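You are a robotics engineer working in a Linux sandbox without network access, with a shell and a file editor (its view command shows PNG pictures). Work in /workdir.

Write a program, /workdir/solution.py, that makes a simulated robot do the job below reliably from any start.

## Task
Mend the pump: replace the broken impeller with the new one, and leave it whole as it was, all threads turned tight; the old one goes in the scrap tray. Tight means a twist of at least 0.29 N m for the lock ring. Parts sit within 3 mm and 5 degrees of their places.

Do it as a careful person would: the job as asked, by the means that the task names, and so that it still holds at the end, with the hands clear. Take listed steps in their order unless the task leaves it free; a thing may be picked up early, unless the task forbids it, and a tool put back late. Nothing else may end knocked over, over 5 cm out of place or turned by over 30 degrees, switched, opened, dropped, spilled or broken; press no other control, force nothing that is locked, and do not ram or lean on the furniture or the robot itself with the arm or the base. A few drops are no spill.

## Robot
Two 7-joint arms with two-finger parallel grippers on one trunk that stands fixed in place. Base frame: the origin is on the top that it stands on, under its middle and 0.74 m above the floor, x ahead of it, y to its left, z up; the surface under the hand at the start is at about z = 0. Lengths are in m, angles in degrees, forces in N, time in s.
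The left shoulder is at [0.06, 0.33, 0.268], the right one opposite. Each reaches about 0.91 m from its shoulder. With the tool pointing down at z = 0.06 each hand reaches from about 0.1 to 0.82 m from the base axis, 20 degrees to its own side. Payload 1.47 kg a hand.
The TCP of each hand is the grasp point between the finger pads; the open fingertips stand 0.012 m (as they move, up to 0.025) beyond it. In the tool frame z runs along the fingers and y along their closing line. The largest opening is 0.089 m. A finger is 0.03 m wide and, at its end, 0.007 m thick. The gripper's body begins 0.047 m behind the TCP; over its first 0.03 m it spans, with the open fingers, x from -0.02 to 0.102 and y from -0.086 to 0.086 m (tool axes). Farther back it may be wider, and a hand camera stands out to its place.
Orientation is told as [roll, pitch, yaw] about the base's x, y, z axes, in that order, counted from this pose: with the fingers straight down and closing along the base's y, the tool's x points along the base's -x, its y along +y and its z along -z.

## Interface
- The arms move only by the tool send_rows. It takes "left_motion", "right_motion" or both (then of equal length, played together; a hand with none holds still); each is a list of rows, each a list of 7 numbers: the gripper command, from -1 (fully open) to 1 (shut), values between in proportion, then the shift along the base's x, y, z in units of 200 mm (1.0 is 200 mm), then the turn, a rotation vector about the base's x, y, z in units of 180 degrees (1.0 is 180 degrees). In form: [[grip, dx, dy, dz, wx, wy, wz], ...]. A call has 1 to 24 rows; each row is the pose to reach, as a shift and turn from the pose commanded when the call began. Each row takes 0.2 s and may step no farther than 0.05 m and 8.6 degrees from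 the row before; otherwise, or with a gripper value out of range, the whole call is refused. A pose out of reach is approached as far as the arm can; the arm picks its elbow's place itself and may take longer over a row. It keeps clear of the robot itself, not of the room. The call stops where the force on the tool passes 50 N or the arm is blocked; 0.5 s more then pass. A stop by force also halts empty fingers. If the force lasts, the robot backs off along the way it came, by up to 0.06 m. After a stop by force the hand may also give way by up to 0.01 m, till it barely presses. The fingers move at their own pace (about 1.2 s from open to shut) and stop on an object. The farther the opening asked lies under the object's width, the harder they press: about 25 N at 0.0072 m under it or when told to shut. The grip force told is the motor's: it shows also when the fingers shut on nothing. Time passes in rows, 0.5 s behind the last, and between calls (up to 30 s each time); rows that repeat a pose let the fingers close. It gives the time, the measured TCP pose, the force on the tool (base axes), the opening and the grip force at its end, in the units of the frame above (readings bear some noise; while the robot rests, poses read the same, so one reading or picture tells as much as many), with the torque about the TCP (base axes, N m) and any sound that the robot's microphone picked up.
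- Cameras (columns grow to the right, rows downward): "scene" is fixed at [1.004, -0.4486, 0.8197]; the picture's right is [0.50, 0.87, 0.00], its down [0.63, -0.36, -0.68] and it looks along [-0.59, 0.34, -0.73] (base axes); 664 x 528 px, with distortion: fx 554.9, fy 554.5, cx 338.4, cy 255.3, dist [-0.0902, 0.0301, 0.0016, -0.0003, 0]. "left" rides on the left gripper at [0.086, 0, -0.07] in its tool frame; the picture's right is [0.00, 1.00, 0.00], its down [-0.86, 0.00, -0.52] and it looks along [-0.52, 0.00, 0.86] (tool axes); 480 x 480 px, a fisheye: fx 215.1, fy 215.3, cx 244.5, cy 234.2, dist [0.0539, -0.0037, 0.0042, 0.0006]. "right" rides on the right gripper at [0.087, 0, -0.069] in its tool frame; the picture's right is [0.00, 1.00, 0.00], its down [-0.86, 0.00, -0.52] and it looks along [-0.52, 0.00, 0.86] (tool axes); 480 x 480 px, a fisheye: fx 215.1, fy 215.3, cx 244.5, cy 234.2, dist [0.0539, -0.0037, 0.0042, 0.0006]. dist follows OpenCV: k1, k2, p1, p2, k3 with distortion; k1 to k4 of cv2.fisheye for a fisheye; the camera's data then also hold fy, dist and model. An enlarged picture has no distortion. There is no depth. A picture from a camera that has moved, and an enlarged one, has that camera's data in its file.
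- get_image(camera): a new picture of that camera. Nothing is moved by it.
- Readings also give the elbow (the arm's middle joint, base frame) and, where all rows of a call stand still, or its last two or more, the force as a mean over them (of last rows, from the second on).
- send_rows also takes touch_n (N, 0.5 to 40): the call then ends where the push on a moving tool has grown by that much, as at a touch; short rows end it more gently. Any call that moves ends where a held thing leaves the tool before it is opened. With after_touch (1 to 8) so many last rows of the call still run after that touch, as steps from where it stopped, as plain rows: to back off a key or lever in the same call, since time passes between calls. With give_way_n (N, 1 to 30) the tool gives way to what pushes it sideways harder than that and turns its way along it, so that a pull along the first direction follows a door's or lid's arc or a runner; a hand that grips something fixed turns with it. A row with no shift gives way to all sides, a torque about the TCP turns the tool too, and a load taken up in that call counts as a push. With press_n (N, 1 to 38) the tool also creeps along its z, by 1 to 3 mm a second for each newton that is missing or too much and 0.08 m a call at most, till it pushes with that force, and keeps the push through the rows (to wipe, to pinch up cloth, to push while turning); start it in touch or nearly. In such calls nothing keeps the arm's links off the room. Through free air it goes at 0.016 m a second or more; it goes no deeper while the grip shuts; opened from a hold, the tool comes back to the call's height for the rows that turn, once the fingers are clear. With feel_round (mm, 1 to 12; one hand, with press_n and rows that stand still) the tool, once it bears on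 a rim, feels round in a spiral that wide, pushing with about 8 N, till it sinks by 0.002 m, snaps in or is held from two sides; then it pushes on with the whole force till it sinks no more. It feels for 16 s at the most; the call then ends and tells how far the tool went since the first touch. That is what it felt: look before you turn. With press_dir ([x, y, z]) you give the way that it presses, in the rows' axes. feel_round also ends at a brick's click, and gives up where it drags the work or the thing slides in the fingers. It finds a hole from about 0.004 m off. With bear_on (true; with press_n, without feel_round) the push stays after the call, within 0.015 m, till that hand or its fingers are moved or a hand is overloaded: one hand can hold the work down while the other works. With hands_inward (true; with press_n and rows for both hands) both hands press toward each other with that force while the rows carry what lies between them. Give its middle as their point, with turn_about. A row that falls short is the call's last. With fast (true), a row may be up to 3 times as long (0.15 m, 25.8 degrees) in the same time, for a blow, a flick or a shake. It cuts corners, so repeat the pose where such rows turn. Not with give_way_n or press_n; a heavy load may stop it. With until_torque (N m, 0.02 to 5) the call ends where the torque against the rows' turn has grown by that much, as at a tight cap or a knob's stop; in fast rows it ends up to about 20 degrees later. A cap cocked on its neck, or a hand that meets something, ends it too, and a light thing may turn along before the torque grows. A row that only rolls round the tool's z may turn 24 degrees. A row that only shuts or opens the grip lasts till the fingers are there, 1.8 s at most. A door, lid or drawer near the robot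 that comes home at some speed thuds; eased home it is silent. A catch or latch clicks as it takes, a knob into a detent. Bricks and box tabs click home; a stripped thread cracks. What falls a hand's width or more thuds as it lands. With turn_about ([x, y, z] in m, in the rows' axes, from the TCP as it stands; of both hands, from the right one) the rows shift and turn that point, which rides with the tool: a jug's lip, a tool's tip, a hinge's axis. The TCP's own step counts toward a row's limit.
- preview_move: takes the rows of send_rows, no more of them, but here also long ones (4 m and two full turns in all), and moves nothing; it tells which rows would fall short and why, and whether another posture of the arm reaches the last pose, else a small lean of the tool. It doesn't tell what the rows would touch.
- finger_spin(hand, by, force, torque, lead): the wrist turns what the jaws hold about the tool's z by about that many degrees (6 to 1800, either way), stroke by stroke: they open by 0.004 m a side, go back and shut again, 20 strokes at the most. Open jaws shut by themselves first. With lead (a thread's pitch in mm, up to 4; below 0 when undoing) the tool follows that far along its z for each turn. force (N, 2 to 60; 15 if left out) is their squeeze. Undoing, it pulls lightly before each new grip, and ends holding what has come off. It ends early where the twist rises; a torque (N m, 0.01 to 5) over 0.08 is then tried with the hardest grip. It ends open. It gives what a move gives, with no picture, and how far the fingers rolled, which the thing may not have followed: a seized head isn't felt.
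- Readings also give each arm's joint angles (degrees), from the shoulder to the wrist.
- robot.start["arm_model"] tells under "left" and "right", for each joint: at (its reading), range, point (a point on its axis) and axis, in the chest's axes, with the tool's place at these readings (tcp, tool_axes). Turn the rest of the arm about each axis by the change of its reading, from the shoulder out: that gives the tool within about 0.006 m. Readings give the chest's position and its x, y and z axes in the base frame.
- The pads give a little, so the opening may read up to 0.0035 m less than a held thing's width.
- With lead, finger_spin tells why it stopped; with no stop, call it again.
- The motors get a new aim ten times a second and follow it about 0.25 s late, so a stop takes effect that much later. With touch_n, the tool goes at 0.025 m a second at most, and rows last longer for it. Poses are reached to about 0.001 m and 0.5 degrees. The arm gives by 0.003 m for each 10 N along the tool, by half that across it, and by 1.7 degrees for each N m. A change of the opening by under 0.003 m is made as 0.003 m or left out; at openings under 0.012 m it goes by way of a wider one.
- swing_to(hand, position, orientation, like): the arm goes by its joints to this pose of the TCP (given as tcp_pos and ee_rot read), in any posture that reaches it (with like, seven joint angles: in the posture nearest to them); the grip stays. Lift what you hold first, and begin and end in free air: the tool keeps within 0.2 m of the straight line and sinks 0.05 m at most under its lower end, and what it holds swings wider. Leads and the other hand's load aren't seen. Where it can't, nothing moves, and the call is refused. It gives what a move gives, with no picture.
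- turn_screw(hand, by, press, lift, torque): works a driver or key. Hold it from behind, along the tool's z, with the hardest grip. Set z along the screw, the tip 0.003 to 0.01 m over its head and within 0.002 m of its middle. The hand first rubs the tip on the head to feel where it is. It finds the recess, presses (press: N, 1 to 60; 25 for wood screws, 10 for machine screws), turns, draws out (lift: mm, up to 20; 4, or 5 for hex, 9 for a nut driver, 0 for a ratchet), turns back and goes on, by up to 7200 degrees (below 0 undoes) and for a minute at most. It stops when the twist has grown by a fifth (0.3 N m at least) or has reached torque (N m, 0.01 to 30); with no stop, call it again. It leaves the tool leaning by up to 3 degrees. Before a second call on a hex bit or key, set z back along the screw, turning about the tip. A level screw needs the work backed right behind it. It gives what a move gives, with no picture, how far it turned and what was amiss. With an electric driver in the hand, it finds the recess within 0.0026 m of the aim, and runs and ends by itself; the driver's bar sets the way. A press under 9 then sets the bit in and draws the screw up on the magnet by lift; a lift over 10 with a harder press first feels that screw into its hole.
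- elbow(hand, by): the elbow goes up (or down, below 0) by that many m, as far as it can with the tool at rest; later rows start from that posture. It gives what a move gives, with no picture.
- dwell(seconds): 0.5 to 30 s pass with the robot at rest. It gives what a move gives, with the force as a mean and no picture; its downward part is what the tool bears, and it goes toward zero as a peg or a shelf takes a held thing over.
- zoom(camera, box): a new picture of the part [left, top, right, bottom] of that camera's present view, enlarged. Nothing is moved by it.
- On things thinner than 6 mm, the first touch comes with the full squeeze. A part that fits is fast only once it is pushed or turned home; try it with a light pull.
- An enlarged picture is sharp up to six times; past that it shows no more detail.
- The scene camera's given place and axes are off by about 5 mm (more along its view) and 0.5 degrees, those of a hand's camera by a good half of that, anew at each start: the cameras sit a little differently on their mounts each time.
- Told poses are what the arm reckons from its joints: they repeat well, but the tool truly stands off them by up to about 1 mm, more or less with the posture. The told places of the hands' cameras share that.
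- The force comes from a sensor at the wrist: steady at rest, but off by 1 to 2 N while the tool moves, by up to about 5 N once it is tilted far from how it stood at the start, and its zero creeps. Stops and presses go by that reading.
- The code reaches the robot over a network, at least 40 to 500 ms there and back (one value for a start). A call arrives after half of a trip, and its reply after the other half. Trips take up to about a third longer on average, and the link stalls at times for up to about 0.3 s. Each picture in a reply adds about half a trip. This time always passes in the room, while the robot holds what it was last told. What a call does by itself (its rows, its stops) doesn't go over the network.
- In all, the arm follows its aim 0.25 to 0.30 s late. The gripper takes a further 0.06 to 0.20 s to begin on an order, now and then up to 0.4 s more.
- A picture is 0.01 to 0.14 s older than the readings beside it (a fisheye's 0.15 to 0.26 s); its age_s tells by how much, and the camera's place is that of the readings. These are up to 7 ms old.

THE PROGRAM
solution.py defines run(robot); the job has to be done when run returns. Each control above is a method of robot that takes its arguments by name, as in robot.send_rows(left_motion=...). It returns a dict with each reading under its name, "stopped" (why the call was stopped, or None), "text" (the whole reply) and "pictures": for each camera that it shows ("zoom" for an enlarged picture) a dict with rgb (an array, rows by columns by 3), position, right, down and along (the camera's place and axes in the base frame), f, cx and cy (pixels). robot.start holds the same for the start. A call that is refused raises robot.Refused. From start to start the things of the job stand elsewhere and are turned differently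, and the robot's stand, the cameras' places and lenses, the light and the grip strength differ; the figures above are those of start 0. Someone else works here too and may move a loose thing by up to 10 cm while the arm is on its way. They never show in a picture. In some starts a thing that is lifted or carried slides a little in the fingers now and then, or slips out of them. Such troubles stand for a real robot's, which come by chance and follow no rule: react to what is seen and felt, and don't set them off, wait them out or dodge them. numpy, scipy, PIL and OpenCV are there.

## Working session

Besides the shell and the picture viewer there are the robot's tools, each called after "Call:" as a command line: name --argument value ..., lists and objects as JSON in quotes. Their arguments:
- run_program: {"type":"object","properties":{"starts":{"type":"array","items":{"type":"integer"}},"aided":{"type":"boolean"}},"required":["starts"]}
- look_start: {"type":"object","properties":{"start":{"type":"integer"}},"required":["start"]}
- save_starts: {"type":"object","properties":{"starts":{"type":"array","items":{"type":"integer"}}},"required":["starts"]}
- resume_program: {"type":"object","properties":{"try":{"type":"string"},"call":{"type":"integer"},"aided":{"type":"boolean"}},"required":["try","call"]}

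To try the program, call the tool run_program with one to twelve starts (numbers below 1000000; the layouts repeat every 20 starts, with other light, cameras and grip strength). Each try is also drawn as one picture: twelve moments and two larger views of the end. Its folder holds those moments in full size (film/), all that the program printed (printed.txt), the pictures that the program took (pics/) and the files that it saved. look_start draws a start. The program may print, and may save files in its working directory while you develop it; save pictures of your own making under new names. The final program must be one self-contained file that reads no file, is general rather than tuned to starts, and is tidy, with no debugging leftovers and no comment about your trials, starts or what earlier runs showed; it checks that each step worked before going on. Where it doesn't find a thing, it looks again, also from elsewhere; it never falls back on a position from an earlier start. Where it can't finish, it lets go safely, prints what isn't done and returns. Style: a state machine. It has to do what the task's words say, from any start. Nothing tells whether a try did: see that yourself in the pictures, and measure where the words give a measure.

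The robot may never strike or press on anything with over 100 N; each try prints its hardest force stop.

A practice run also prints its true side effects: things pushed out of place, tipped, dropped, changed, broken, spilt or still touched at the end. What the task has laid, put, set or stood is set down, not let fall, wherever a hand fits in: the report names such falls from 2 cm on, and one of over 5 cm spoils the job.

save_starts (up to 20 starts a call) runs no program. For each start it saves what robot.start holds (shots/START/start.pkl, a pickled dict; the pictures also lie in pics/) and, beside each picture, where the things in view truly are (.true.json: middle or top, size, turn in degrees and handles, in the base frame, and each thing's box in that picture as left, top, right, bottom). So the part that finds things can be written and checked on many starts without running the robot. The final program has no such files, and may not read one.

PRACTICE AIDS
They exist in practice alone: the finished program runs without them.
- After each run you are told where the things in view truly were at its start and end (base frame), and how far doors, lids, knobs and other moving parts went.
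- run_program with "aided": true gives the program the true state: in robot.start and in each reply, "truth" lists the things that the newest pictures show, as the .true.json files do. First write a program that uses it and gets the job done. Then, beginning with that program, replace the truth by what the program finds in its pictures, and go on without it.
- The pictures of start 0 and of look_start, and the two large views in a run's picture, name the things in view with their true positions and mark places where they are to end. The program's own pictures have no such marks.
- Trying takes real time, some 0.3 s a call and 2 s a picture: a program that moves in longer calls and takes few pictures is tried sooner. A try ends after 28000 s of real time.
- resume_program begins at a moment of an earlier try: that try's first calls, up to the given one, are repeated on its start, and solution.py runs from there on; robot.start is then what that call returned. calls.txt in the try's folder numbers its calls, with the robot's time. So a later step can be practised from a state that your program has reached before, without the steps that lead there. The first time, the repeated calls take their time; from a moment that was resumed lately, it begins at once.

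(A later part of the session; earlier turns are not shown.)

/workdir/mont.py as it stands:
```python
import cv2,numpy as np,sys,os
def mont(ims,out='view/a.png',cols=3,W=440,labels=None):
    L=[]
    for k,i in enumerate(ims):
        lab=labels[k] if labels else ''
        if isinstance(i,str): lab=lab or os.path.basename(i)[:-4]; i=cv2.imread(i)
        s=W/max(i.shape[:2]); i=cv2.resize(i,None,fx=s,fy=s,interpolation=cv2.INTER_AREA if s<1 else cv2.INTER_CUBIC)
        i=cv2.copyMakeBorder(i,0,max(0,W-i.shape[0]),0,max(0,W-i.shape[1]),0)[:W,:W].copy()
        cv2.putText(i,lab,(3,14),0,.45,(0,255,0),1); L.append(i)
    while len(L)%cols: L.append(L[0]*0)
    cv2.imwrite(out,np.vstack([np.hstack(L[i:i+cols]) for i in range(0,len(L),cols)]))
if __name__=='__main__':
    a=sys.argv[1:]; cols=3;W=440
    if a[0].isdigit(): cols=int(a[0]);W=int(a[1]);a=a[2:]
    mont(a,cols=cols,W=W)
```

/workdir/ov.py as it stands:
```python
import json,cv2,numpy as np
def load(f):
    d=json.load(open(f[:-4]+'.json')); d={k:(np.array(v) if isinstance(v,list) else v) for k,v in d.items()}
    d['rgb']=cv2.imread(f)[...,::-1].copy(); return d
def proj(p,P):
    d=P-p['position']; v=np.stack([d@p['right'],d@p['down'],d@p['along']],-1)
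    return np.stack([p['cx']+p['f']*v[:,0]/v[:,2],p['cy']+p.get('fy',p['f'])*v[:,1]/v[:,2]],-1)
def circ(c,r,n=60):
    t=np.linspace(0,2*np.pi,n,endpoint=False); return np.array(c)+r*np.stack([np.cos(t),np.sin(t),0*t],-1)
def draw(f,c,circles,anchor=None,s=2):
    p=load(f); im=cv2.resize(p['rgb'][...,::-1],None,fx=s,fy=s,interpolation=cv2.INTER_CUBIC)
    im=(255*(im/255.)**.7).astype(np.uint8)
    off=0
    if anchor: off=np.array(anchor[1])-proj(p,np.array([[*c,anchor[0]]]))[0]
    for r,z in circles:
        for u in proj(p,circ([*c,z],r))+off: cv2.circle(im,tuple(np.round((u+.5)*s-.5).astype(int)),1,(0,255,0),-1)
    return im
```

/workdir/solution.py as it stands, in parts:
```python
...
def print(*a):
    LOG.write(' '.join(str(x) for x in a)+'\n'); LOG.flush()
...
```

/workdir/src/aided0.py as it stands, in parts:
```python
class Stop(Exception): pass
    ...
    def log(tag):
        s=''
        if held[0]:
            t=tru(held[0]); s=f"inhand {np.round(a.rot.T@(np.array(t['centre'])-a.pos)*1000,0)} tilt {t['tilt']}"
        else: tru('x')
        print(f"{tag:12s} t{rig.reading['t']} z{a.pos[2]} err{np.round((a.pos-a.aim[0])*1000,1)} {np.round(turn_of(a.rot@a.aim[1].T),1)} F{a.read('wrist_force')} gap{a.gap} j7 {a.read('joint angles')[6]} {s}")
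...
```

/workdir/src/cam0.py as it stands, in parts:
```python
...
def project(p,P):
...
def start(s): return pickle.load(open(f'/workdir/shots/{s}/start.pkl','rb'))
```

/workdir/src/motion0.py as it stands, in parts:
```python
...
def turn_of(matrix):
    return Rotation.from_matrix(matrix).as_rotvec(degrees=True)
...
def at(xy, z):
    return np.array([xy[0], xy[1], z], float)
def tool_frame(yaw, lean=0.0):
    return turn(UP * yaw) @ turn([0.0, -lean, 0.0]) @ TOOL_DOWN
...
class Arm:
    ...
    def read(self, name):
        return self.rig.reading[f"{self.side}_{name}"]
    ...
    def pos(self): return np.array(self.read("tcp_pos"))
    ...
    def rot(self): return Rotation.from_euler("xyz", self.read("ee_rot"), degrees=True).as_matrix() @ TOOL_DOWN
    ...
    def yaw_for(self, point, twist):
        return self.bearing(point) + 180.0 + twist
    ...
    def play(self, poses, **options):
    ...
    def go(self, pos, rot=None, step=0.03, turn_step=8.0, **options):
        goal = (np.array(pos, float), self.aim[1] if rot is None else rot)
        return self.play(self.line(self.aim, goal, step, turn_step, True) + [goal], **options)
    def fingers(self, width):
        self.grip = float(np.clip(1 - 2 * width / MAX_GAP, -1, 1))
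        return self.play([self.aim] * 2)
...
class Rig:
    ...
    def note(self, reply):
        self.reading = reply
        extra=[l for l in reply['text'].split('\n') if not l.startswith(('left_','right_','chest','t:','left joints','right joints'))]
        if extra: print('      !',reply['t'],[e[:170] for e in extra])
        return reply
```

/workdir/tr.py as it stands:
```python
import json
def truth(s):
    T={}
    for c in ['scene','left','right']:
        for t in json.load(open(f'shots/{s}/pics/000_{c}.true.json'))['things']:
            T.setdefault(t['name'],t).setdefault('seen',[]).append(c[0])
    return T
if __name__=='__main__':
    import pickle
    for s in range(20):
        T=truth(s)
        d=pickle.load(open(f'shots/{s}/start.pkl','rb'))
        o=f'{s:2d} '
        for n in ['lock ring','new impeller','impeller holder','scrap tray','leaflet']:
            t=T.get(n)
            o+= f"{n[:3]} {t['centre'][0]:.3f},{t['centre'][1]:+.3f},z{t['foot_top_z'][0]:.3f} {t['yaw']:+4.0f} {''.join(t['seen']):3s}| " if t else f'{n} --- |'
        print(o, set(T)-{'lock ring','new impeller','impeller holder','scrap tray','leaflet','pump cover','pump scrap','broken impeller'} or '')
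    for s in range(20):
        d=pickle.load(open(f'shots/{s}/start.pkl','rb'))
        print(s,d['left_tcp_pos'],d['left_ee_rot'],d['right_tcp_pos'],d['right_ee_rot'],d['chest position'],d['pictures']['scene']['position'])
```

```bash
cd /workdir; for d in runs/012_*; do echo == $d; grep -E "MOVED|STOP|LOST|after|SLID|SHIFT|leant|reach" $d/log.txt | cut -c1-200; done
```

```text
== runs/012_start10
   SLID lock ring 6cm 109.1 [0.2749 0.0996 0.1731] [ 0. -0.  4.] 0 27.2
   MOVED 216.0 new impeller [0.275, 0.1, 0.079] [0.276, 0.1, 0.075]
== runs/012_start11
   MOVED 208.3 new impeller [0.225, 0.05, 0.08] [0.225, 0.05, 0.075]
   SLID lock ring low 265.1 [0.225  0.0502 0.125 ] [ 1. -1. -0.] 11 27.1
== runs/012_start12
   SLID lock ring low 114.4 [ 0.5503 -0.2153  0.0478] [1. 2. 0.] 0 23.5
   MOVED 208.9 new impeller [0.551, -0.075, 0.106] [0.55, -0.075, 0.075]
   SLID lock ring low 264.4 [ 0.5507 -0.0732  0.1337] [-1. -1. -2.] 19 23.1
== runs/012_start13
   MOVED 206.9 new impeller [0.225, 0.05, 0.079] [0.225, 0.05, 0.075]
== runs/012_start14
   MOVED 224.1 new impeller [0.225, 0.0, 0.079] [0.225, 0.001, 0.075]
   SHIFTED pump cover tcp above grasp 0.06 [ 0.144 -0.09 ] [0.132, -0.035, 0.023] 0
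== runs/012_start16
   SLID lock ring carried 97.7 [0.3094 0.0751 0.2   ] [-3.  0.  0.] 1 24.4
   MOVED 186.6 new impeller [0.45, 0.075, 0.079] [0.45, 0.075, 0.075]
   SLID lock ring carried 234.3 [0.4499 0.0758 0.1998] [3. 0. 1.] 1 26.3
   SLID lock ring low 236.4 [0.4517 0.0738 0.137 ] [ 1.  0. -5.] 7 25.6
== runs/012_start17
   SLID broken impeller carried 162.2 [0.2548 0.3185 0.2   ] [-0.  0.  4.] 0 27.3
      ! 176.3 ['left hand out of reach, approached as far as the arm can: row 17 (row 17: the arm would meet the other arm; short by 0.011 m and 2.0 degrees)']
LOST         t176.3 z0.1995 err[0. 0. 0.] [0. 0. 0.] F[-0.3, 0.3, 0.1] gap0.03 j7 5.0 
after        t179.1 z0.1996 err[0.5 0.4 0.1] [-0.2 -0.   0.1] F[-0.2, 0.0, 0.3] gap0.03 j7 4.9 
STOP out of reach
== runs/012_start5
   MOVED 201.6 new impeller [0.274, 0.1, 0.08] [0.274, 0.1, 0.075]
   SHIFTED pump cover tcp above grasp 0.04 [ 0.145 -0.101] [0.067, -0.097, 0.023] 0
== runs/012_start6
   MOVED 207.8 new impeller [0.55, -0.075, 0.08] [0.55, -0.075, 0.075]
== runs/012_start7
   SLID broken impeller top 144.0 [0.5497 0.0746 0.2003] [-2.  0.  4.] 0 23.9
   MOVED 181.0 new impeller [0.551, 0.075, 0.08] [0.55, 0.075, 0.075]
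== runs/012_start8
   MOVED 234.1 new impeller [0.275, 0.1, 0.08] [0.275, 0.1, 0.075]
== runs/012_start9
   MOVED 194.2 new impeller [0.551, -0.075, 0.08] [0.55, -0.075, 0.075]
   SLID lock ring low 244.4 [ 0.5493 -0.0752  0.1246] [-2.  1. -0.] 3 27.2
```

```bash
cd /workdir; python3 -c "
from mont import *
L=[f'shots/{s}/pics/000_{c}.png' for s,c in [(1,'right'),(4,'left'),(5,'right'),(7,'left'),(8,'right'),(9,'right'),(11,'left'),(12,'right'),(13,'right'),(16,'left'),(17,'right'),(19,'left')]]
mont(L,cols=4,W=360,labels=[l.split('/')[1] for l in L])"
```

```text
(no output)
```

View /workdir/view/a.png

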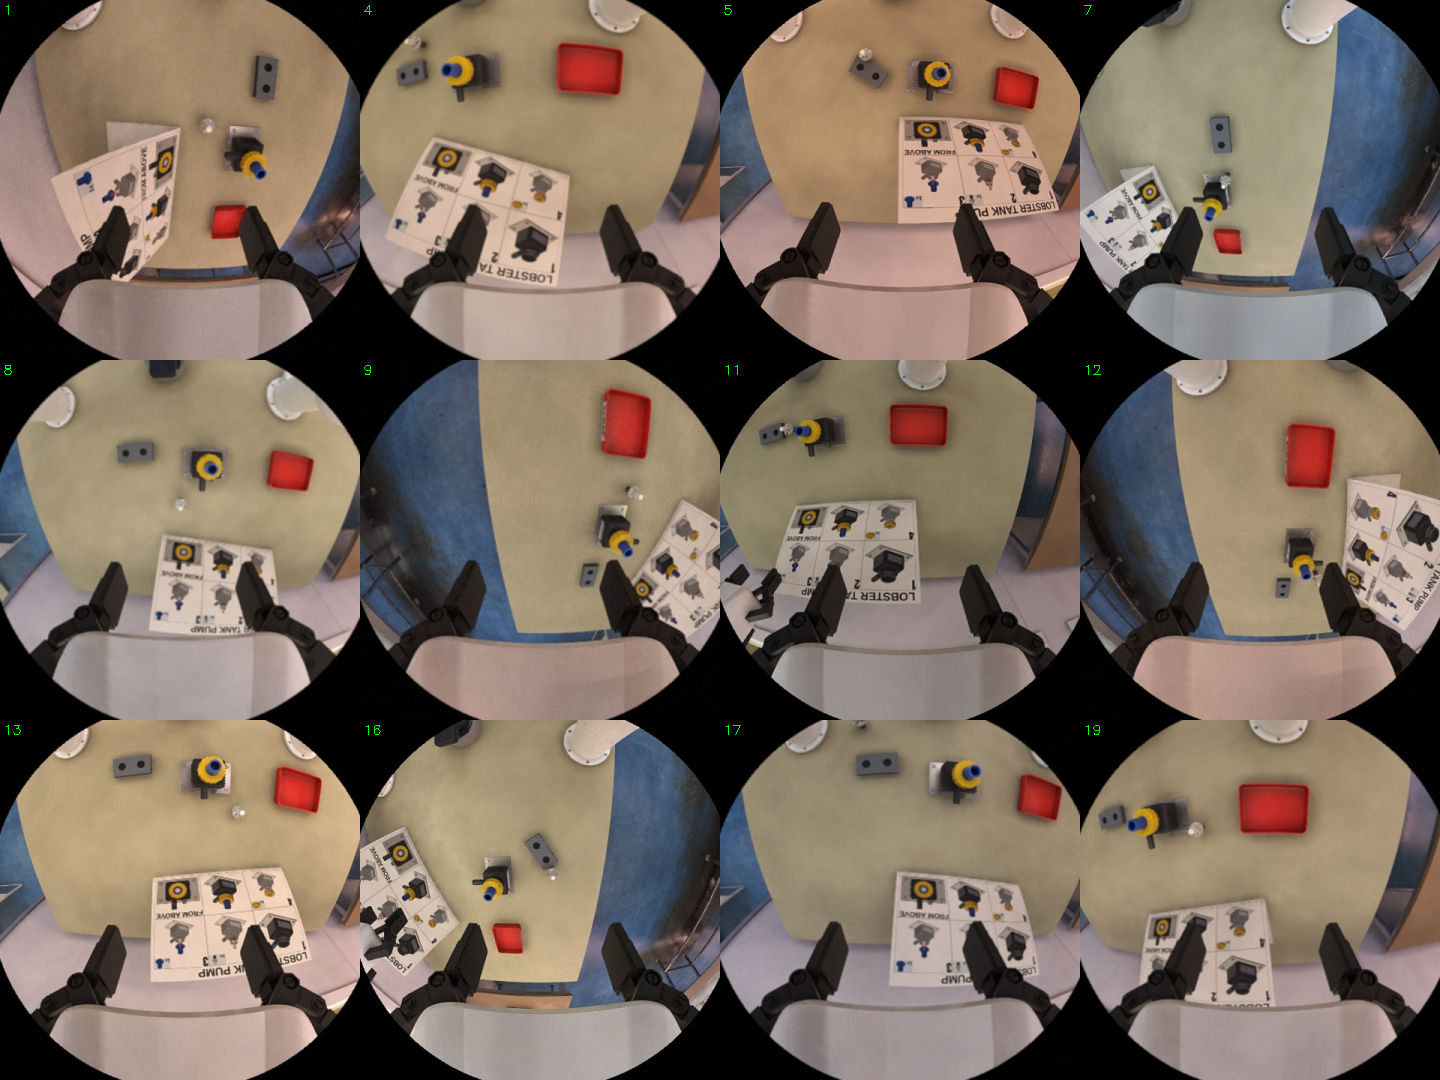

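```bash
cd /workdir; cat > src/e2.py <<'E'
def run(robot):
    rig=Rig(robot); a=rig.arms['right']
    def e(): return np.round((a.pos-a.aim[0])*1000,1).tolist(),np.round(turn_of(a.rot@a.aim[1].T),1).tolist()
    p=np.array([.42,-.22,.1])
    a.go(p,tool_frame(a.yaw_for(p,0))); print('arrive',e())
    for i in range(3): a.play([a.aim]*2); print('still',e())
    rig.note(robot.dwell(seconds=2)); print('dwell',e())
    rng=np.random.default_rng(0)
    for k in range(5):
        q=p+rng.uniform(-.04,.04,3); R=tool_frame(a.yaw_for(p,rng.uniform(-90,90)))
        a.go(q,R); s=[e()]
        for i in range(3):
            a.play([(a.aim[0]+(q-a.pos),R@a.rot.T@a.aim[1])]*2); s.append((np.round((a.pos-q)*1000,1).tolist(),np.round(turn_of(a.rot@R.T),1).tolist()))
        a.go(a.aim[0]-[0,0,.03],step=.005); s.append((np.round((a.pos-q)*1000,1).tolist(),np.round(turn_of(a.rot@R.T),1).tolist()))
        print(s)
    a.go(at(p,.04),tool_frame(a.yaw_for(p,0)))
    for w in (0,.012,.025,.04,.058,.075,.089):
        a.fingers(w); a.go(at(p,.005),step=.002,touch_n=2); print(w,a.gap,a.pos[2]); a.go(at(p,.032))
E
sed -i 's/if extra: print/if 0: print/' src/motion0.py; cat src/motion0.py src/e2.py > solution.py
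```

```text
(no output)
```

Call:
run_program --starts '[6]'

```text
start 6: the program ran to its end; ended at 96 s after 52 calls; force stops 0; side effects: none; picture: runs/013_start6/film.png
truly, at the start (base frame, m): new impeller middle [0.661, -0.285, 0.035], turned 0.0 degrees; pump cover middle [0.55, -0.075, 0.108], turned 0.0 degrees; lock ring middle [0.55, -0.075, 0.089], turned 0.0 degrees; pump scrap top [0.28, -0.075, 0.004], turned 0.0 degrees; scrap tray middle [0.28, -0.075, 0.015], turned 0.0 degrees
truly, at the end (base frame, m): new impeller middle [0.661, -0.285, 0.035], turned 0.0 degrees; pump cover middle [0.55, -0.075, 0.108], turned 0.0 degrees; lock ring middle [0.55, -0.075, 0.089], turned 0.0 degrees; pump scrap top [0.28, -0.075, 0.004], turned 0.0 degrees; scrap tray middle [0.28, -0.075, 0.015], turned 0.0 degrees; impeller holder middle [0.74, -0.11, 0.009], turned 0.0 degrees
arrive ([-0.3, -0.8, -0.1], [0.1, -0.1, -0.2])
still ([-0.2, -0.6, 0.1], [0.2, -0.2, -0.1])
still ([-0.3, -0.6, 0.1], [0.1, -0.1, -0.1])
still ([-0.3, -0.6, 0.1], [0.1, -0.1, -0.1])
dwell ([-0.3, -0.6, 0.1], [0.1, -0.1, -0.1])
[([-0.4, -0.3, 0.2], [0.2, 0.1, -0.1]), ([-0.4, -0.1, 0.2], [0.2, 0.1, 0.0]), ([0.8, 0.1, 0.2], [-0.4, -0.3, 0.0]), ([-0.3, 0.2, 0.2], [0.2, 0.1, 0.0]), ([-0.7, -0.2, -30.6], [0.2, 0.1, -0.1])]
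[([-0.3, 0.3, 1.0], [0.2, -0.3, -0.0]), ([0.4, -0.4, -0.8], [-0.1, 0.3, -0.1]), ([-0.6, 0.3, 0.2], [-0.1, 0.3, -0.1]), ([0.3, -0.2, 0.3], [0.2, -0.2, -0.1]), ([0.5, -0.3, -29.9], [0.2, -0.2, -0.1])]
[([0.0, -0.0, 0.0], [-0.1, -0.1, -0.1]), ([0.0, -0.0, 0.0], [0.0, -0.1, 0.0]), ([0.2, -0.0, 0.0], [0.2, 0.3, 0.0]), ([0.0, -0.0, -0.1], [0.1, -0.2, 0.0]), ([-0.2, -0.2, -30.3], [-0.1, -0.1, 0.0])]
[([0.1, -0.7, 0.2], [-0.2, -0.1, -0.1]), ([0.1, 1.1, 0.2], [0.1, 0.1, -0.1]), ([-0.4, -0.3, -0.1], [0.1, 0.1, -0.1]), ([0.3, -0.4, -0.2], [-0.0, -0.4, 0.4]), ([0.0, -0.6, -30.4], [-0.1, -0.3, 0.4])]
[([0.3, 0.1, 0.3], [0.0, -0.2, -0.1]), ([0.4, -0.1, 0.4], [0.2, 0.2, -0.2]), ([-1.1, 0.6, -0.3], [-0.4, -0.0, 0.4]), ([0.5, -0.8, 0.2], [0.0, -0.2, -0.2]), ([0.7, -0.4, -30.3], [0.0, -0.2, -0.1])]
0 0.0 0.0244
0.012 0.012 0.0252
0.025 0.0249 0.0253
0.04 0.0399 0.0245
0.058 0.0579 0.0215
0.075 0.0747 0.0174
0.089 0.0888 0.0125
```

```bash
cd /workdir; grep -E "^(grip|touch)" runs/012_start6/log.txt | cut -c1-32 | tr '\n' ';'; echo; awk '{printf "%s:%s ",$1,$2}' runs/012_start6/calls.txt | cut -c560-; cat > src/e2.py <<'E'
def run(robot):
    robot.start['arm_model']={'left':{'point':[[.06,.33,0]]},'right':{'point':[[.06,-.33,0]]}}
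    rig=Rig(robot); a=rig.arms['right']; a.grip=1.
    name,z0,z1={1:('new impeller',.152,.125),2:('pump cover',.142,.128),6:('lock ring',.142,.106)}[round(a.gap*100)]
    c=np.array([.55,-.075]); a.go(at(c,.2),tool_frame(a.yaw_for(c,0)))
    for d in [(0,0),(0,1),(0,-1),(0,1.5),(0,-1.5),(0,2),(0,-2),(0,3),(1,0),(-1,0),(1.5,0),(-1.5,0),(2,0),(-2,0),(3,0)]:
        q=c+a.aim[1][:2,:2]@np.array(d)/1000
        a.go(at(q,z0),step=.01)
        for i in range(4):
            e=at(q,z0)-a.pos
            if np.linalg.norm(e[:2])<.0003: break
            a.play([(a.aim[0]+.6*e,a.aim[1])]*2)
        a.go(at(a.aim[0],z1),step=.002,touch_n=3)
        t=[t for t in rig.reading['truth'] if t['name']==name][0]
        print(d,'z',a.pos[2],np.round(a.rot[:2,:2].T@(a.pos[:2]-c)*1000,1),a.read('wrist_force'),np.round(a.rot.T@(np.array(t['centre'])-a.pos)*1000),t['tilt'])
        a.go(at(a.aim[0],z0),step=.005)
E
cat src/motion0.py src/e2.py > solution.py
```

```text
touch        t114.2 z0.024 err[0;grip         t128.4 z0.1308 err[;touch        t141.8 z0.046 err[0;grip         t157.8 z0.1184 err[;touch        t172.3 z0.0822 err[;grip         t190.3 z0.0719 err[;touch        t204.6 z0.1173 err[;grip         t220.9 z0.0459 err[;touch        t233.9 z0.1306 err[;grip         t251.1 z0.0244 err[;touch        t267.0 z0.1094 err[;
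59.6 69:161.6 70:163.0 71:166.8 72:169.3 73:172.3 74:174.2 75:176.0 76:177.2 77:181.2 78:182.4 79:183.6 80:184.8 81:186.1 82:187.3 83:188.5 84:190.3 85:192.3 86:194.3 87:196.1 88:199.5 89:201.4 90:204.6 91:206.2 92:207.8 93:209.5 94:211.5 95:212.9 96:214.2 97:215.4 98:216.6 99:217.9 100:219.1 101:220.9 102:222.9 103:224.8 104:226.8 105:229.4 106:231.0 107:233.9 108:235.5 109:237.1 110:238.9 111:240.9 112:242.4 113:243.9 114:245.1 115:246.4 116:247.6 117:248.8 118:251.1 119:252.9 120:254.7 121:256.9 122:261.8 123:264.1 124:267.0 125:271.0 126:272.6 127:276.5 128:278.3 129:281.9 130:283.5 131:285.9 
```

Call:
resume_program --try "012_start6" --call 88 --aided true

```text
start 6: the program ran to its end; ended at 340 s after 88 calls; force stops 0; side effects: pump impeller is still touched; picture: runs/014_start6/film.png
truly, at the start (base frame, m): new impeller middle [0.661, -0.285, 0.035], turned 0.0 degrees; pump cover middle [0.55, -0.075, 0.108], turned 0.0 degrees; lock ring middle [0.55, -0.075, 0.089], turned 0.0 degrees; pump scrap top [0.28, -0.075, 0.004], turned 0.0 degrees; scrap tray middle [0.28, -0.075, 0.015], turned 0.0 degrees
truly, at the end (base frame, m): new impeller middle [0.553, -0.072, 0.114], turned 22.0 degrees; pump cover middle [0.44, -0.165, 0.023], turned -3.0 degrees; lock ring middle [0.55, -0.214, 0.01], turned 76.0 degrees; broken impeller middle [0.28, -0.074, 0.039], turned 21.0 degrees; pump scrap top [0.28, -0.075, 0.004], turned 0.0 degrees; impeller holder middle [0.74, -0.11, 0.009], turned 0.0 degrees; scrap tray middle [0.28, -0.075, 0.015], turned 0.0 degrees; leaflet middle [0.652, 0.295, 0.133], turned 20.0 degrees
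(0, 0) z 0.1256 [-0.2  0.1] [0.8, -0.3, -0.4] [ 0.  0. 38.] 1
(0, 1) z 0.1247 [0.  1.5] [0.6, 0.2, -0.3] [ 0.  0. 38.] 1
(0, -1) z 0.1425 [0. 0.] [0.8, -0.8, -0.4] [ 0. -1. 38.] 0
(0, 1.5) z 0.1257 [-0.2  1.5] [0.5, 0.2, -0.2] [ 1.  0. 38.] 1
(0, -1.5) z 0.1439 [ 0.6 -2. ] [0.3, 0.0, 0.8] [ 1. -0. 37.] 1
(0, 2) z 0.1275 [-0.3  1.2] [0.0, 1.3, -0.7] [ 1.  0. 37.] 0
(0, -2) z 0.1435 [ 0.4 -1.5] [0.9, -1.1, 1.4] [ 0. -0. 37.] 0
(0, 3) z 0.144 [0.2 2.8] [0.9, -0.4, 0.6] [ 1. -0. 37.] 0
(1, 0) z 0.1423 [ 0.5 -0.2] [0.4, -0.1, -0.5] [ 1. -0. 37.] 0
(-1, 0) z 0.1256 [-0.7  0.2] [0.7, 0.1, -0.3] [ 1. -0. 38.] 0
(1.5, 0) z 0.1441 [ 1.8 -0.3] [0.6, 0.1, 0.3] [ 0.  0. 37.] 0
(-1.5, 0) z 0.1247 [-1.2 -0.2] [0.9, 0.0, -0.5] [ 0. -0. 37.] 0
(2, 0) z 0.1439 [ 1.8 -0.4] [0.6, -0.3, 0.4] [ 0.  0. 37.] 0
(-2, 0) z 0.1351 [-1.7 -0.1] [1.7, 0.3, -0.7] [ 1. -0. 37.] 0
(3, 0) z 0.1439 [ 3.5 -0.5] [0.6, 0.1, 0.2] [ 1. -0. 37.] 0
```

Call:
resume_program --try "012_start6" --call 105 --aided true

```text
start 6: the program ran to its end; ended at 338 s after 77 calls; force stops 0; side effects: pump cover is still touched; picture: runs/015_start6/film.png
truly, at the start (base frame, m): new impeller middle [0.661, -0.285, 0.035], turned 0.0 degrees; pump cover middle [0.55, -0.075, 0.108], turned 0.0 degrees; lock ring middle [0.55, -0.075, 0.089], turned 0.0 degrees; pump scrap top [0.28, -0.075, 0.004], turned 0.0 degrees; scrap tray middle [0.28, -0.075, 0.015], turned 0.0 degrees
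truly, at the end (base frame, m): pump cover middle [0.554, -0.073, 0.119], turned 3.0 degrees; lock ring middle [0.55, -0.214, 0.01], turned 76.0 degrees; broken impeller middle [0.28, -0.074, 0.039], turned 21.0 degrees; pump scrap top [0.28, -0.075, 0.004], turned 0.0 degrees; impeller holder middle [0.74, -0.11, 0.009], turned 0.0 degrees; scrap tray middle [0.28, -0.075, 0.015], turned 0.0 degrees; leaflet middle [0.652, 0.295, 0.133], turned 20.0 degrees
(0, 0) z 0.1308 [ 0.3 -0.4] [0.9, 0.2, 0.7] [ 1.  0. 23.] 0
(0, 1) z 0.1366 [0.2 1.2] [0.6, 0.1, 0.1] [ 1. -1. 23.] 0
(0, -1) z 0.1369 [ 0.4 -1.2] [0.7, 0.2, 0.6] [ 0. -1. 23.] 0
(0, 1.5) z 0.1367 [0.9 1.8] [0.5, -0.1, 0.8] [ 0.  0. 23.] 0
(0, -1.5) z 0.1367 [ 0.1 -2.2] [0.5, 0.0, 0.7] [ 1. -0. 23.] 0
(0, 2) z 0.1368 [0.3 2. ] [0.9, -0.2, 0.6] [ 1. -0. 23.] 0
(0, -2) z 0.1367 [ 0.3 -2.3] [0.8, 0.1, 0.6] [ 1. -0. 23.] 0
(0, 3) z 0.1366 [0.7 2.3] [0.5, -0.1, 0.5] [ 0. -0. 23.] 0
(1, 0) z 0.1367 [ 1.4 -0.6] [0.6, 0.1, 0.5] [ 0. -1. 23.] 0
(-1, 0) z 0.1363 [-1.5  0.2] [1.7, 0.2, -0.5] [ 0. -1. 22.] 0
(1.5, 0) z 0.1367 [ 1.7 -0.4] [0.6, -0.1, 0.5] [ 1. -0. 23.] 0
(-1.5, 0) z 0.1306 [-1.4 -0.1] [0.9, 0.2, 0.4] [ 0. -0. 23.] 0
(2, 0) z 0.1366 [ 2.6 -0.4] [0.8, -0.2, 0.3] [ 0. -0. 23.] 0
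(-2, 0) z 0.1367 [-2.3  0.1] [0.7, 0.1, 0.3] [ 1.  0. 23.] 0
(3, 0) z 0.1366 [ 3.1 -0.4] [0.7, 0.0, 0.4] [ 0.  0. 23.] 0
```

Call:
resume_program --try "012_start6" --call 122 --aided true

```text
start 6: the program ran to its end; ended at 396 s after 76 calls; force stops 0; side effects: pump ring is still touched; picture: runs/016_start6/film.png
truly, at the start (base frame, m): new impeller middle [0.661, -0.285, 0.035], turned 0.0 degrees; pump cover middle [0.55, -0.075, 0.108], turned 0.0 degrees; lock ring middle [0.55, -0.075, 0.089], turned 0.0 degrees; pump scrap top [0.28, -0.075, 0.004], turned 0.0 degrees; scrap tray middle [0.28, -0.075, 0.015], turned 0.0 degrees
truly, at the end (base frame, m): new impeller middle [0.55, -0.075, 0.075], turned 19.0 degrees; pump cover middle [0.549, -0.075, 0.108], turned -1.0 degrees; lock ring middle [0.552, -0.074, 0.128], turned 88.0 degrees; broken impeller middle [0.28, -0.074, 0.039], turned 21.0 degrees; pump scrap top [0.28, -0.075, 0.004], turned 0.0 degrees; impeller holder middle [0.74, -0.11, 0.009], turned 0.0 degrees; scrap tray middle [0.28, -0.075, 0.015], turned 0.0 degrees; leaflet middle [0.652, 0.295, 0.133], turned 20.0 degrees
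(0, 0) z 0.1094 [-0.3 -0.1] [1.0, -0.3, 0.3] [ 0.  0. 14.] 0
(0, 1) z 0.1096 [0.  0.1] [0.2, 0.6, 0.3] [-0. -0. 15.] 0
(0, -1) z 0.1197 [ 0.2 -1.2] [0.9, -0.3, 0.5] [ 0.  0. 15.] 0
(0, 1.5) z 0.1195 [1.  1.4] [0.4, -0.2, 0.5] [-1. -0. 14.] 0
(0, -1.5) z 0.1195 [-0.2 -1.5] [0.8, -0.2, 0.4] [-0.  0. 15.] 0
(0, 2) z 0.1395 [0.1 2.1] [0.7, -0.2, 0.2] [-0.  0. 15.] 0
(0, -2) z 0.1195 [-0.1 -1.7] [0.6, 0.1, 0.3] [ 0. -1. 14.] 0
(0, 3) z 0.1395 [0.4 3.1] [0.6, -0.1, 0.1] [ 0. -0. 14.] 0
(1, 0) z 0.1095 [1.  0.1] [0.1, 0.1, 0.3] [-1. -0. 14.] 0
(-1, 0) z 0.1194 [-1.   0.2] [0.4, -0.2, 0.7] [-0.  0. 14.] 0
(1.5, 0) z 0.1195 [1.6 0.4] [0.8, 0.2, 0.5] [-1.  0. 15.] 0
(-1.5, 0) z 0.1194 [-1.8 -0.3] [0.5, -0.5, 0.6] [-0.  0. 14.] 0
(2, 0) z 0.1391 [ 2.  -0.1] [0.8, 0.0, -0.4] [-1. -0. 14.] 0
(-2, 0) z 0.1192 [-2.3 -0.2] [0.3, -0.3, 0.6] [-1. -0. 14.] 0
(3, 0) z 0.1395 [ 3.4 -0.2] [0.8, 0.0, 0.2] [-1.  0. 15.] 0
```

```bash
cd /workdir; cat > /tmp/c.py <<'E'
import sys; sys.path.insert(0,'src')
from cam0 import *
from tr import truth
import collections
S=collections.defaultdict(list)
def samp(p,P):
    u,v=project(p,np.array(P,float)); u=np.round(u).astype(int); v=np.round(v).astype(int)
    ok=(u>0)&(v>0)&(u<p['rgb'].shape[1])&(v<p['rgb'].shape[0]); return p['rgb'][v[ok],u[ok]].astype(float)
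for s in range(20):
    T=truth(s); c=np.array(T['lock ring']['centre'])
    for cam in ['left','right']:
        p=start(s)['pictures'][cam]; p['rgb']=cv2.GaussianBlur(p['rgb'],(0,0),.8)
        g=np.stack(np.meshgrid(np.arange(.15,.6,.01),np.arange(-.35,.35,.01),[0]),-1).reshape(-1,3)
        tb=samp(p,g); m=np.median(tb,0)
        for i in range(4):
            L=np.log(tb+8)-np.log(m+8); k=(abs(L[:,0]-L[:,1])<.08)&(abs(L[:,2]-L[:,:2].mean(1))<.1)&(abs(L.mean(1))<.5); m=np.median(tb[k],0)
        def add(n,x):
            if len(x): L=np.log(x+8)-np.log(m+8); S[n].append(np.median(np.stack([L.mean(1),L[:,0]-L[:,1],L[:,2]-L[:,:2].mean(1)],-1),0))
        S['tablergb'].append(m); L=np.log(tb[k]+8)-np.log(m+8); S['tablesd'].append([L.mean(1).std(),(L[:,0]-L[:,1]).std(),(L[:,2]-L[:,:2].mean(1)).std()])
        t=np.linspace(0,6.28,20); C=np.stack([np.cos(t),np.sin(t),0*t],-1)
        add('ring',samp(p,c+[0,0,.01]+.021*C)); add('cover',samp(p,c+[0,0,.04]+.008*C))
        add('new',samp(p,np.array(T['new impeller']['centre'])+[0,0,.005]+.007*C))
        add('tray',samp(p,np.array(T['pump scrap']['top'])+.02*C))
        if 'impeller holder' in T: add('holder',samp(p,np.array(T['impeller holder']['centre'])+[0,0,.009]+.008*C))
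        if 'leaflet' in T: add('leaf',samp(p,np.array(T['leaflet']['centre'])+.05*C*[1,1,0]))
np.set_printoptions(precision=2,suppress=True)
for n,v in S.items(): print(n,*np.percentile(v,[0,10,50,90,100],axis=0).T)
from ov import load
m=None
for f,pts in [('102',[(230,270),(250,220),(190,180),(250,300),(30,400)]),('120',[(245,100),(215,160),(245,200),(50,250)]),('074',[(245,150),(250,230),(190,310),(245,310),(60,400)]),('060',[(245,60),(245,110),(245,185),(245,300)])]:
    im=cv2.blur(load(f'runs/007_start3/pics/{f}_zoom.png')['rgb'],(5,5)).astype(float); m=im[pts[-1][1],pts[-1][0]]
    L=np.log(np.array([im[y,x] for x,y in pts[:-1]])+8)-np.log(m+8); print(f,m,np.stack([L.mean(1),L[:,0]-L[:,1],L[:,2]-L[:,:2].mean(1)],-1).round(2).tolist())
E
PYTHONPATH=. python3 /tmp/c.py
```

```text
Traceback (most recent call last):
  File "/tmp/c.py", line 2, in <module>
    from cam0 import *
  File "/workdir/src/cam0.py", line 1, in <module>
    import numpy as np, cv2, pickle
ModuleNotFoundError: No module named 'cv2'
```

```bash
cd /workdir && ls && ls src runs && cat src/cam0.py && cat src/motion0.py
```

```text
e1.py
lib0.py
mont.py
ov.py
pics
runs
shots
solution.py
src
start0
tr.py
view
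runs:
002_start3
003_start3
004_start3
005_start3
006_start3
007_start3
008_start3
009_start0
009_start1
009_start2
009_start3
010_start0
010_start1
010_start15
010_start17
010_start2
010_start3
010_start4
010_start7
011_start0
012_start10
012_start11
012_start12
012_start13
012_start14
012_start16
012_start17
012_start5
012_start6
012_start7
012_start8
012_start9
013_start6
014_start6
015_start6
016_start6

src:
aided0.py
cam0.py
e2.py
motion0.py
import numpy as np, cv2, pickle
def project(p,P):
    d=P-p['position']; x,y,z=d@p['right'],d@p['down'],d@p['along']
    m=p.get('model')
    if m=='fisheye':
        r=np.hypot(x,y); t=np.arctan2(r,z); k=p['dist']; t2=t*t
        s=t*(1+t2*(k[0]+t2*(k[1]+t2*(k[2]+t2*k[3]))))/np.maximum(r,1e-9); u,v=x*s,y*s; ok=t<1.1
    else:
        ok=z>.01; z=np.maximum(z,.01); u,v=x/z,y/z
        if m=='radial':
            k=p['dist']; r2=u*u+v*v; ok&=r2<1.2; s=1+r2*(k[0]+r2*(k[1]+r2*k[4]))
            u,v=u*s+2*k[2]*u*v+k[3]*(r2+2*u*u),v*s+k[2]*(r2+2*v*v)+2*k[3]*u*v
    return np.where(ok,p['cx']+p['f']*u,-9),np.where(ok,p['cy']+p.get('fy',p['f'])*v,-9)
def top(p,z=0,res=.003):
    xs=np.arange(1.0,-.15,-res); ys=np.arange(.7,-.7,-res)
    P=np.stack([*np.meshgrid(xs,ys,indexing='ij'),np.full((len(xs),len(ys)),z)],-1)
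    u,v=project(p,P); im=cv2.remap(p['rgb'][...,::-1].copy(),u.astype('f4'),v.astype('f4'),cv2.INTER_LINEAR)
    for y in np.arange(-.6,.61,.1): im[::6,int((.7-y)/res)]=(0,255,255) if abs(y)<.01 else (0,200,0)
    for x in np.arange(-.1,.91,.1): im[int((1-x)/res),::6]=(0,255,255) if abs(x)<.01 else (0,200,0)
    return im
def start(s): return pickle.load(open(f'/workdir/shots/{s}/start.pkl','rb'))
import math
import numpy as np, cv2
from scipy.spatial.transform import Rotation

UP = np.array([0.0, 0.0, 1.0])
TOOL_DOWN = np.diag([-1.0, 1.0, -1.0])
MAX_GAP = 0.089

def turn(vector):
    return Rotation.from_rotvec(vector, degrees=True).as_matrix()
def turn_of(matrix):
    return Rotation.from_matrix(matrix).as_rotvec(degrees=True)
def wrap(angle):
    return (angle + 180.0) % 360.0 - 180.0
def heading(vector):
    return math.degrees(math.atan2(vector[1], vector[0]))
def at(xy, z):
    return np.array([xy[0], xy[1], z], float)
def tool_frame(yaw, lean=0.0):
    return turn(UP * yaw) @ turn([0.0, -lean, 0.0]) @ TOOL_DOWN
def split_frame(rot):
    x, y, z, w = Rotation.from_matrix(rot @ TOOL_DOWN).as_quat()
    yaw = wrap(math.degrees(2 * math.atan2(z, w)))
    return yaw, turn_of(turn(-UP * yaw) @ rot @ TOOL_DOWN)

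class Arm:
    def __init__(self, rig, side):
        self.rig, self.side = rig, side
        self.shoulder = np.array(rig.robot.start["arm_model"][side]["point"][0][:2])
        self.sense = 1 if side == "left" else -1
        self.grip = -1.0
        self.aim = (self.pos, self.rot)
    def read(self, name):
        return self.rig.reading[f"{self.side}_{name}"]
    @property
    def pos(self): return np.array(self.read("tcp_pos"))
    @property
    def rot(self): return Rotation.from_euler("xyz", self.read("ee_rot"), degrees=True).as_matrix() @ TOOL_DOWN
    @property
    def gap(self): return self.read("finger_gap")
    def bearing(self, point): return heading(point[:2] - self.shoulder)
    def twist(self, point, yaw):
        return wrap(yaw - self.bearing(point) - 180.0)
    def yaw_for(self, point, twist):
        return self.bearing(point) + 180.0 + twist
    def line(self, start, goal, step=0.03, turn_step=8.0, first=False):
        (p0, r0), (p1, r1) = start, goal
        (y0, l0), (y1, l1) = split_frame(r0), split_frame(r1)
        t0 = self.twist(p0, y0)
        if first:
            j = self.sense * self.read("joint angles")[6]
            t0 = j + wrap(t0 - j)
        sweep = self.twist(p1, y1) - t0 + wrap(self.bearing(p1) - self.bearing(p0))
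        roll_only = np.linalg.norm(p1 - p0) < 0.003 and max(np.linalg.norm(l0), np.linalg.norm(l1)) < 1.5
        if roll_only and turn_step >= 8: turn_step = 20
        n = max(1, math.ceil(np.linalg.norm(p1 - p0) / step), math.ceil((abs(sweep) + np.linalg.norm(l1 - l0)) / turn_step))
        return [(p0 + (p1 - p0) * s, turn(UP * (y0 + sweep * s)) @ turn(l0 + (l1 - l0) * s) @ TOOL_DOWN) for s in np.arange(1, n + 1) / n]
    def rows(self, poses):
        p0, r0 = self.aim
        return [[float(v) for v in (self.grip, *((p - p0) / 0.2), *(turn_of(r @ r0.T) / 180))] for p, r in poses]
    def play(self, poses, **options):
        for i in range(0, len(poses), 24):
            chunk = poses[i:i + 24]
            reply = self.rig.note(self.rig.robot.send_rows(**{f"{self.side}_motion": self.rows(chunk)}, **options))
            short = "out of reach" in reply["text"]
            if reply["stopped"] or short or "press_n" in options:
                self.aim = (self.pos, self.rot)
            else:
                self.aim = chunk[-1]
            if reply["stopped"] or short:
                return reply["stopped"] or "out of reach"
        return None
    def go(self, pos, rot=None, step=0.03, turn_step=8.0, **options):
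        goal = (np.array(pos, float), self.aim[1] if rot is None else rot)
        return self.play(self.line(self.aim, goal, step, turn_step, True) + [goal], **options)
    def fingers(self, width):
        self.grip = float(np.clip(1 - 2 * width / MAX_GAP, -1, 1))
        return self.play([self.aim] * 2)
    def can(self, goals):
        poses, last = [], self.aim
        for g in goals:
            poses += self.line(last, g, 0.25, 60.0, last is self.aim); last = g
        try:
            reply = self.rig.robot.preview_move(**{f"{self.side}_motion": self.rows(poses)})
        except self.rig.robot.Refused as e:
            print('preview refused', e); return False
        self.why = reply['text']
        return "fall short" not in reply["text"]

class Rig:
    def __init__(self, robot):
        self.robot, self.reading = robot, robot.start
        self.arms = {side: Arm(self, side) for side in ("left", "right")}
    def note(self, reply):
        self.reading = reply
        extra=[l for l in reply['text'].split('\n') if not l.startswith(('left_','right_','chest','t:','left joints','right joints'))]
        if 0: print('      !',reply['t'],[e[:170] for e in extra])
        return reply
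```

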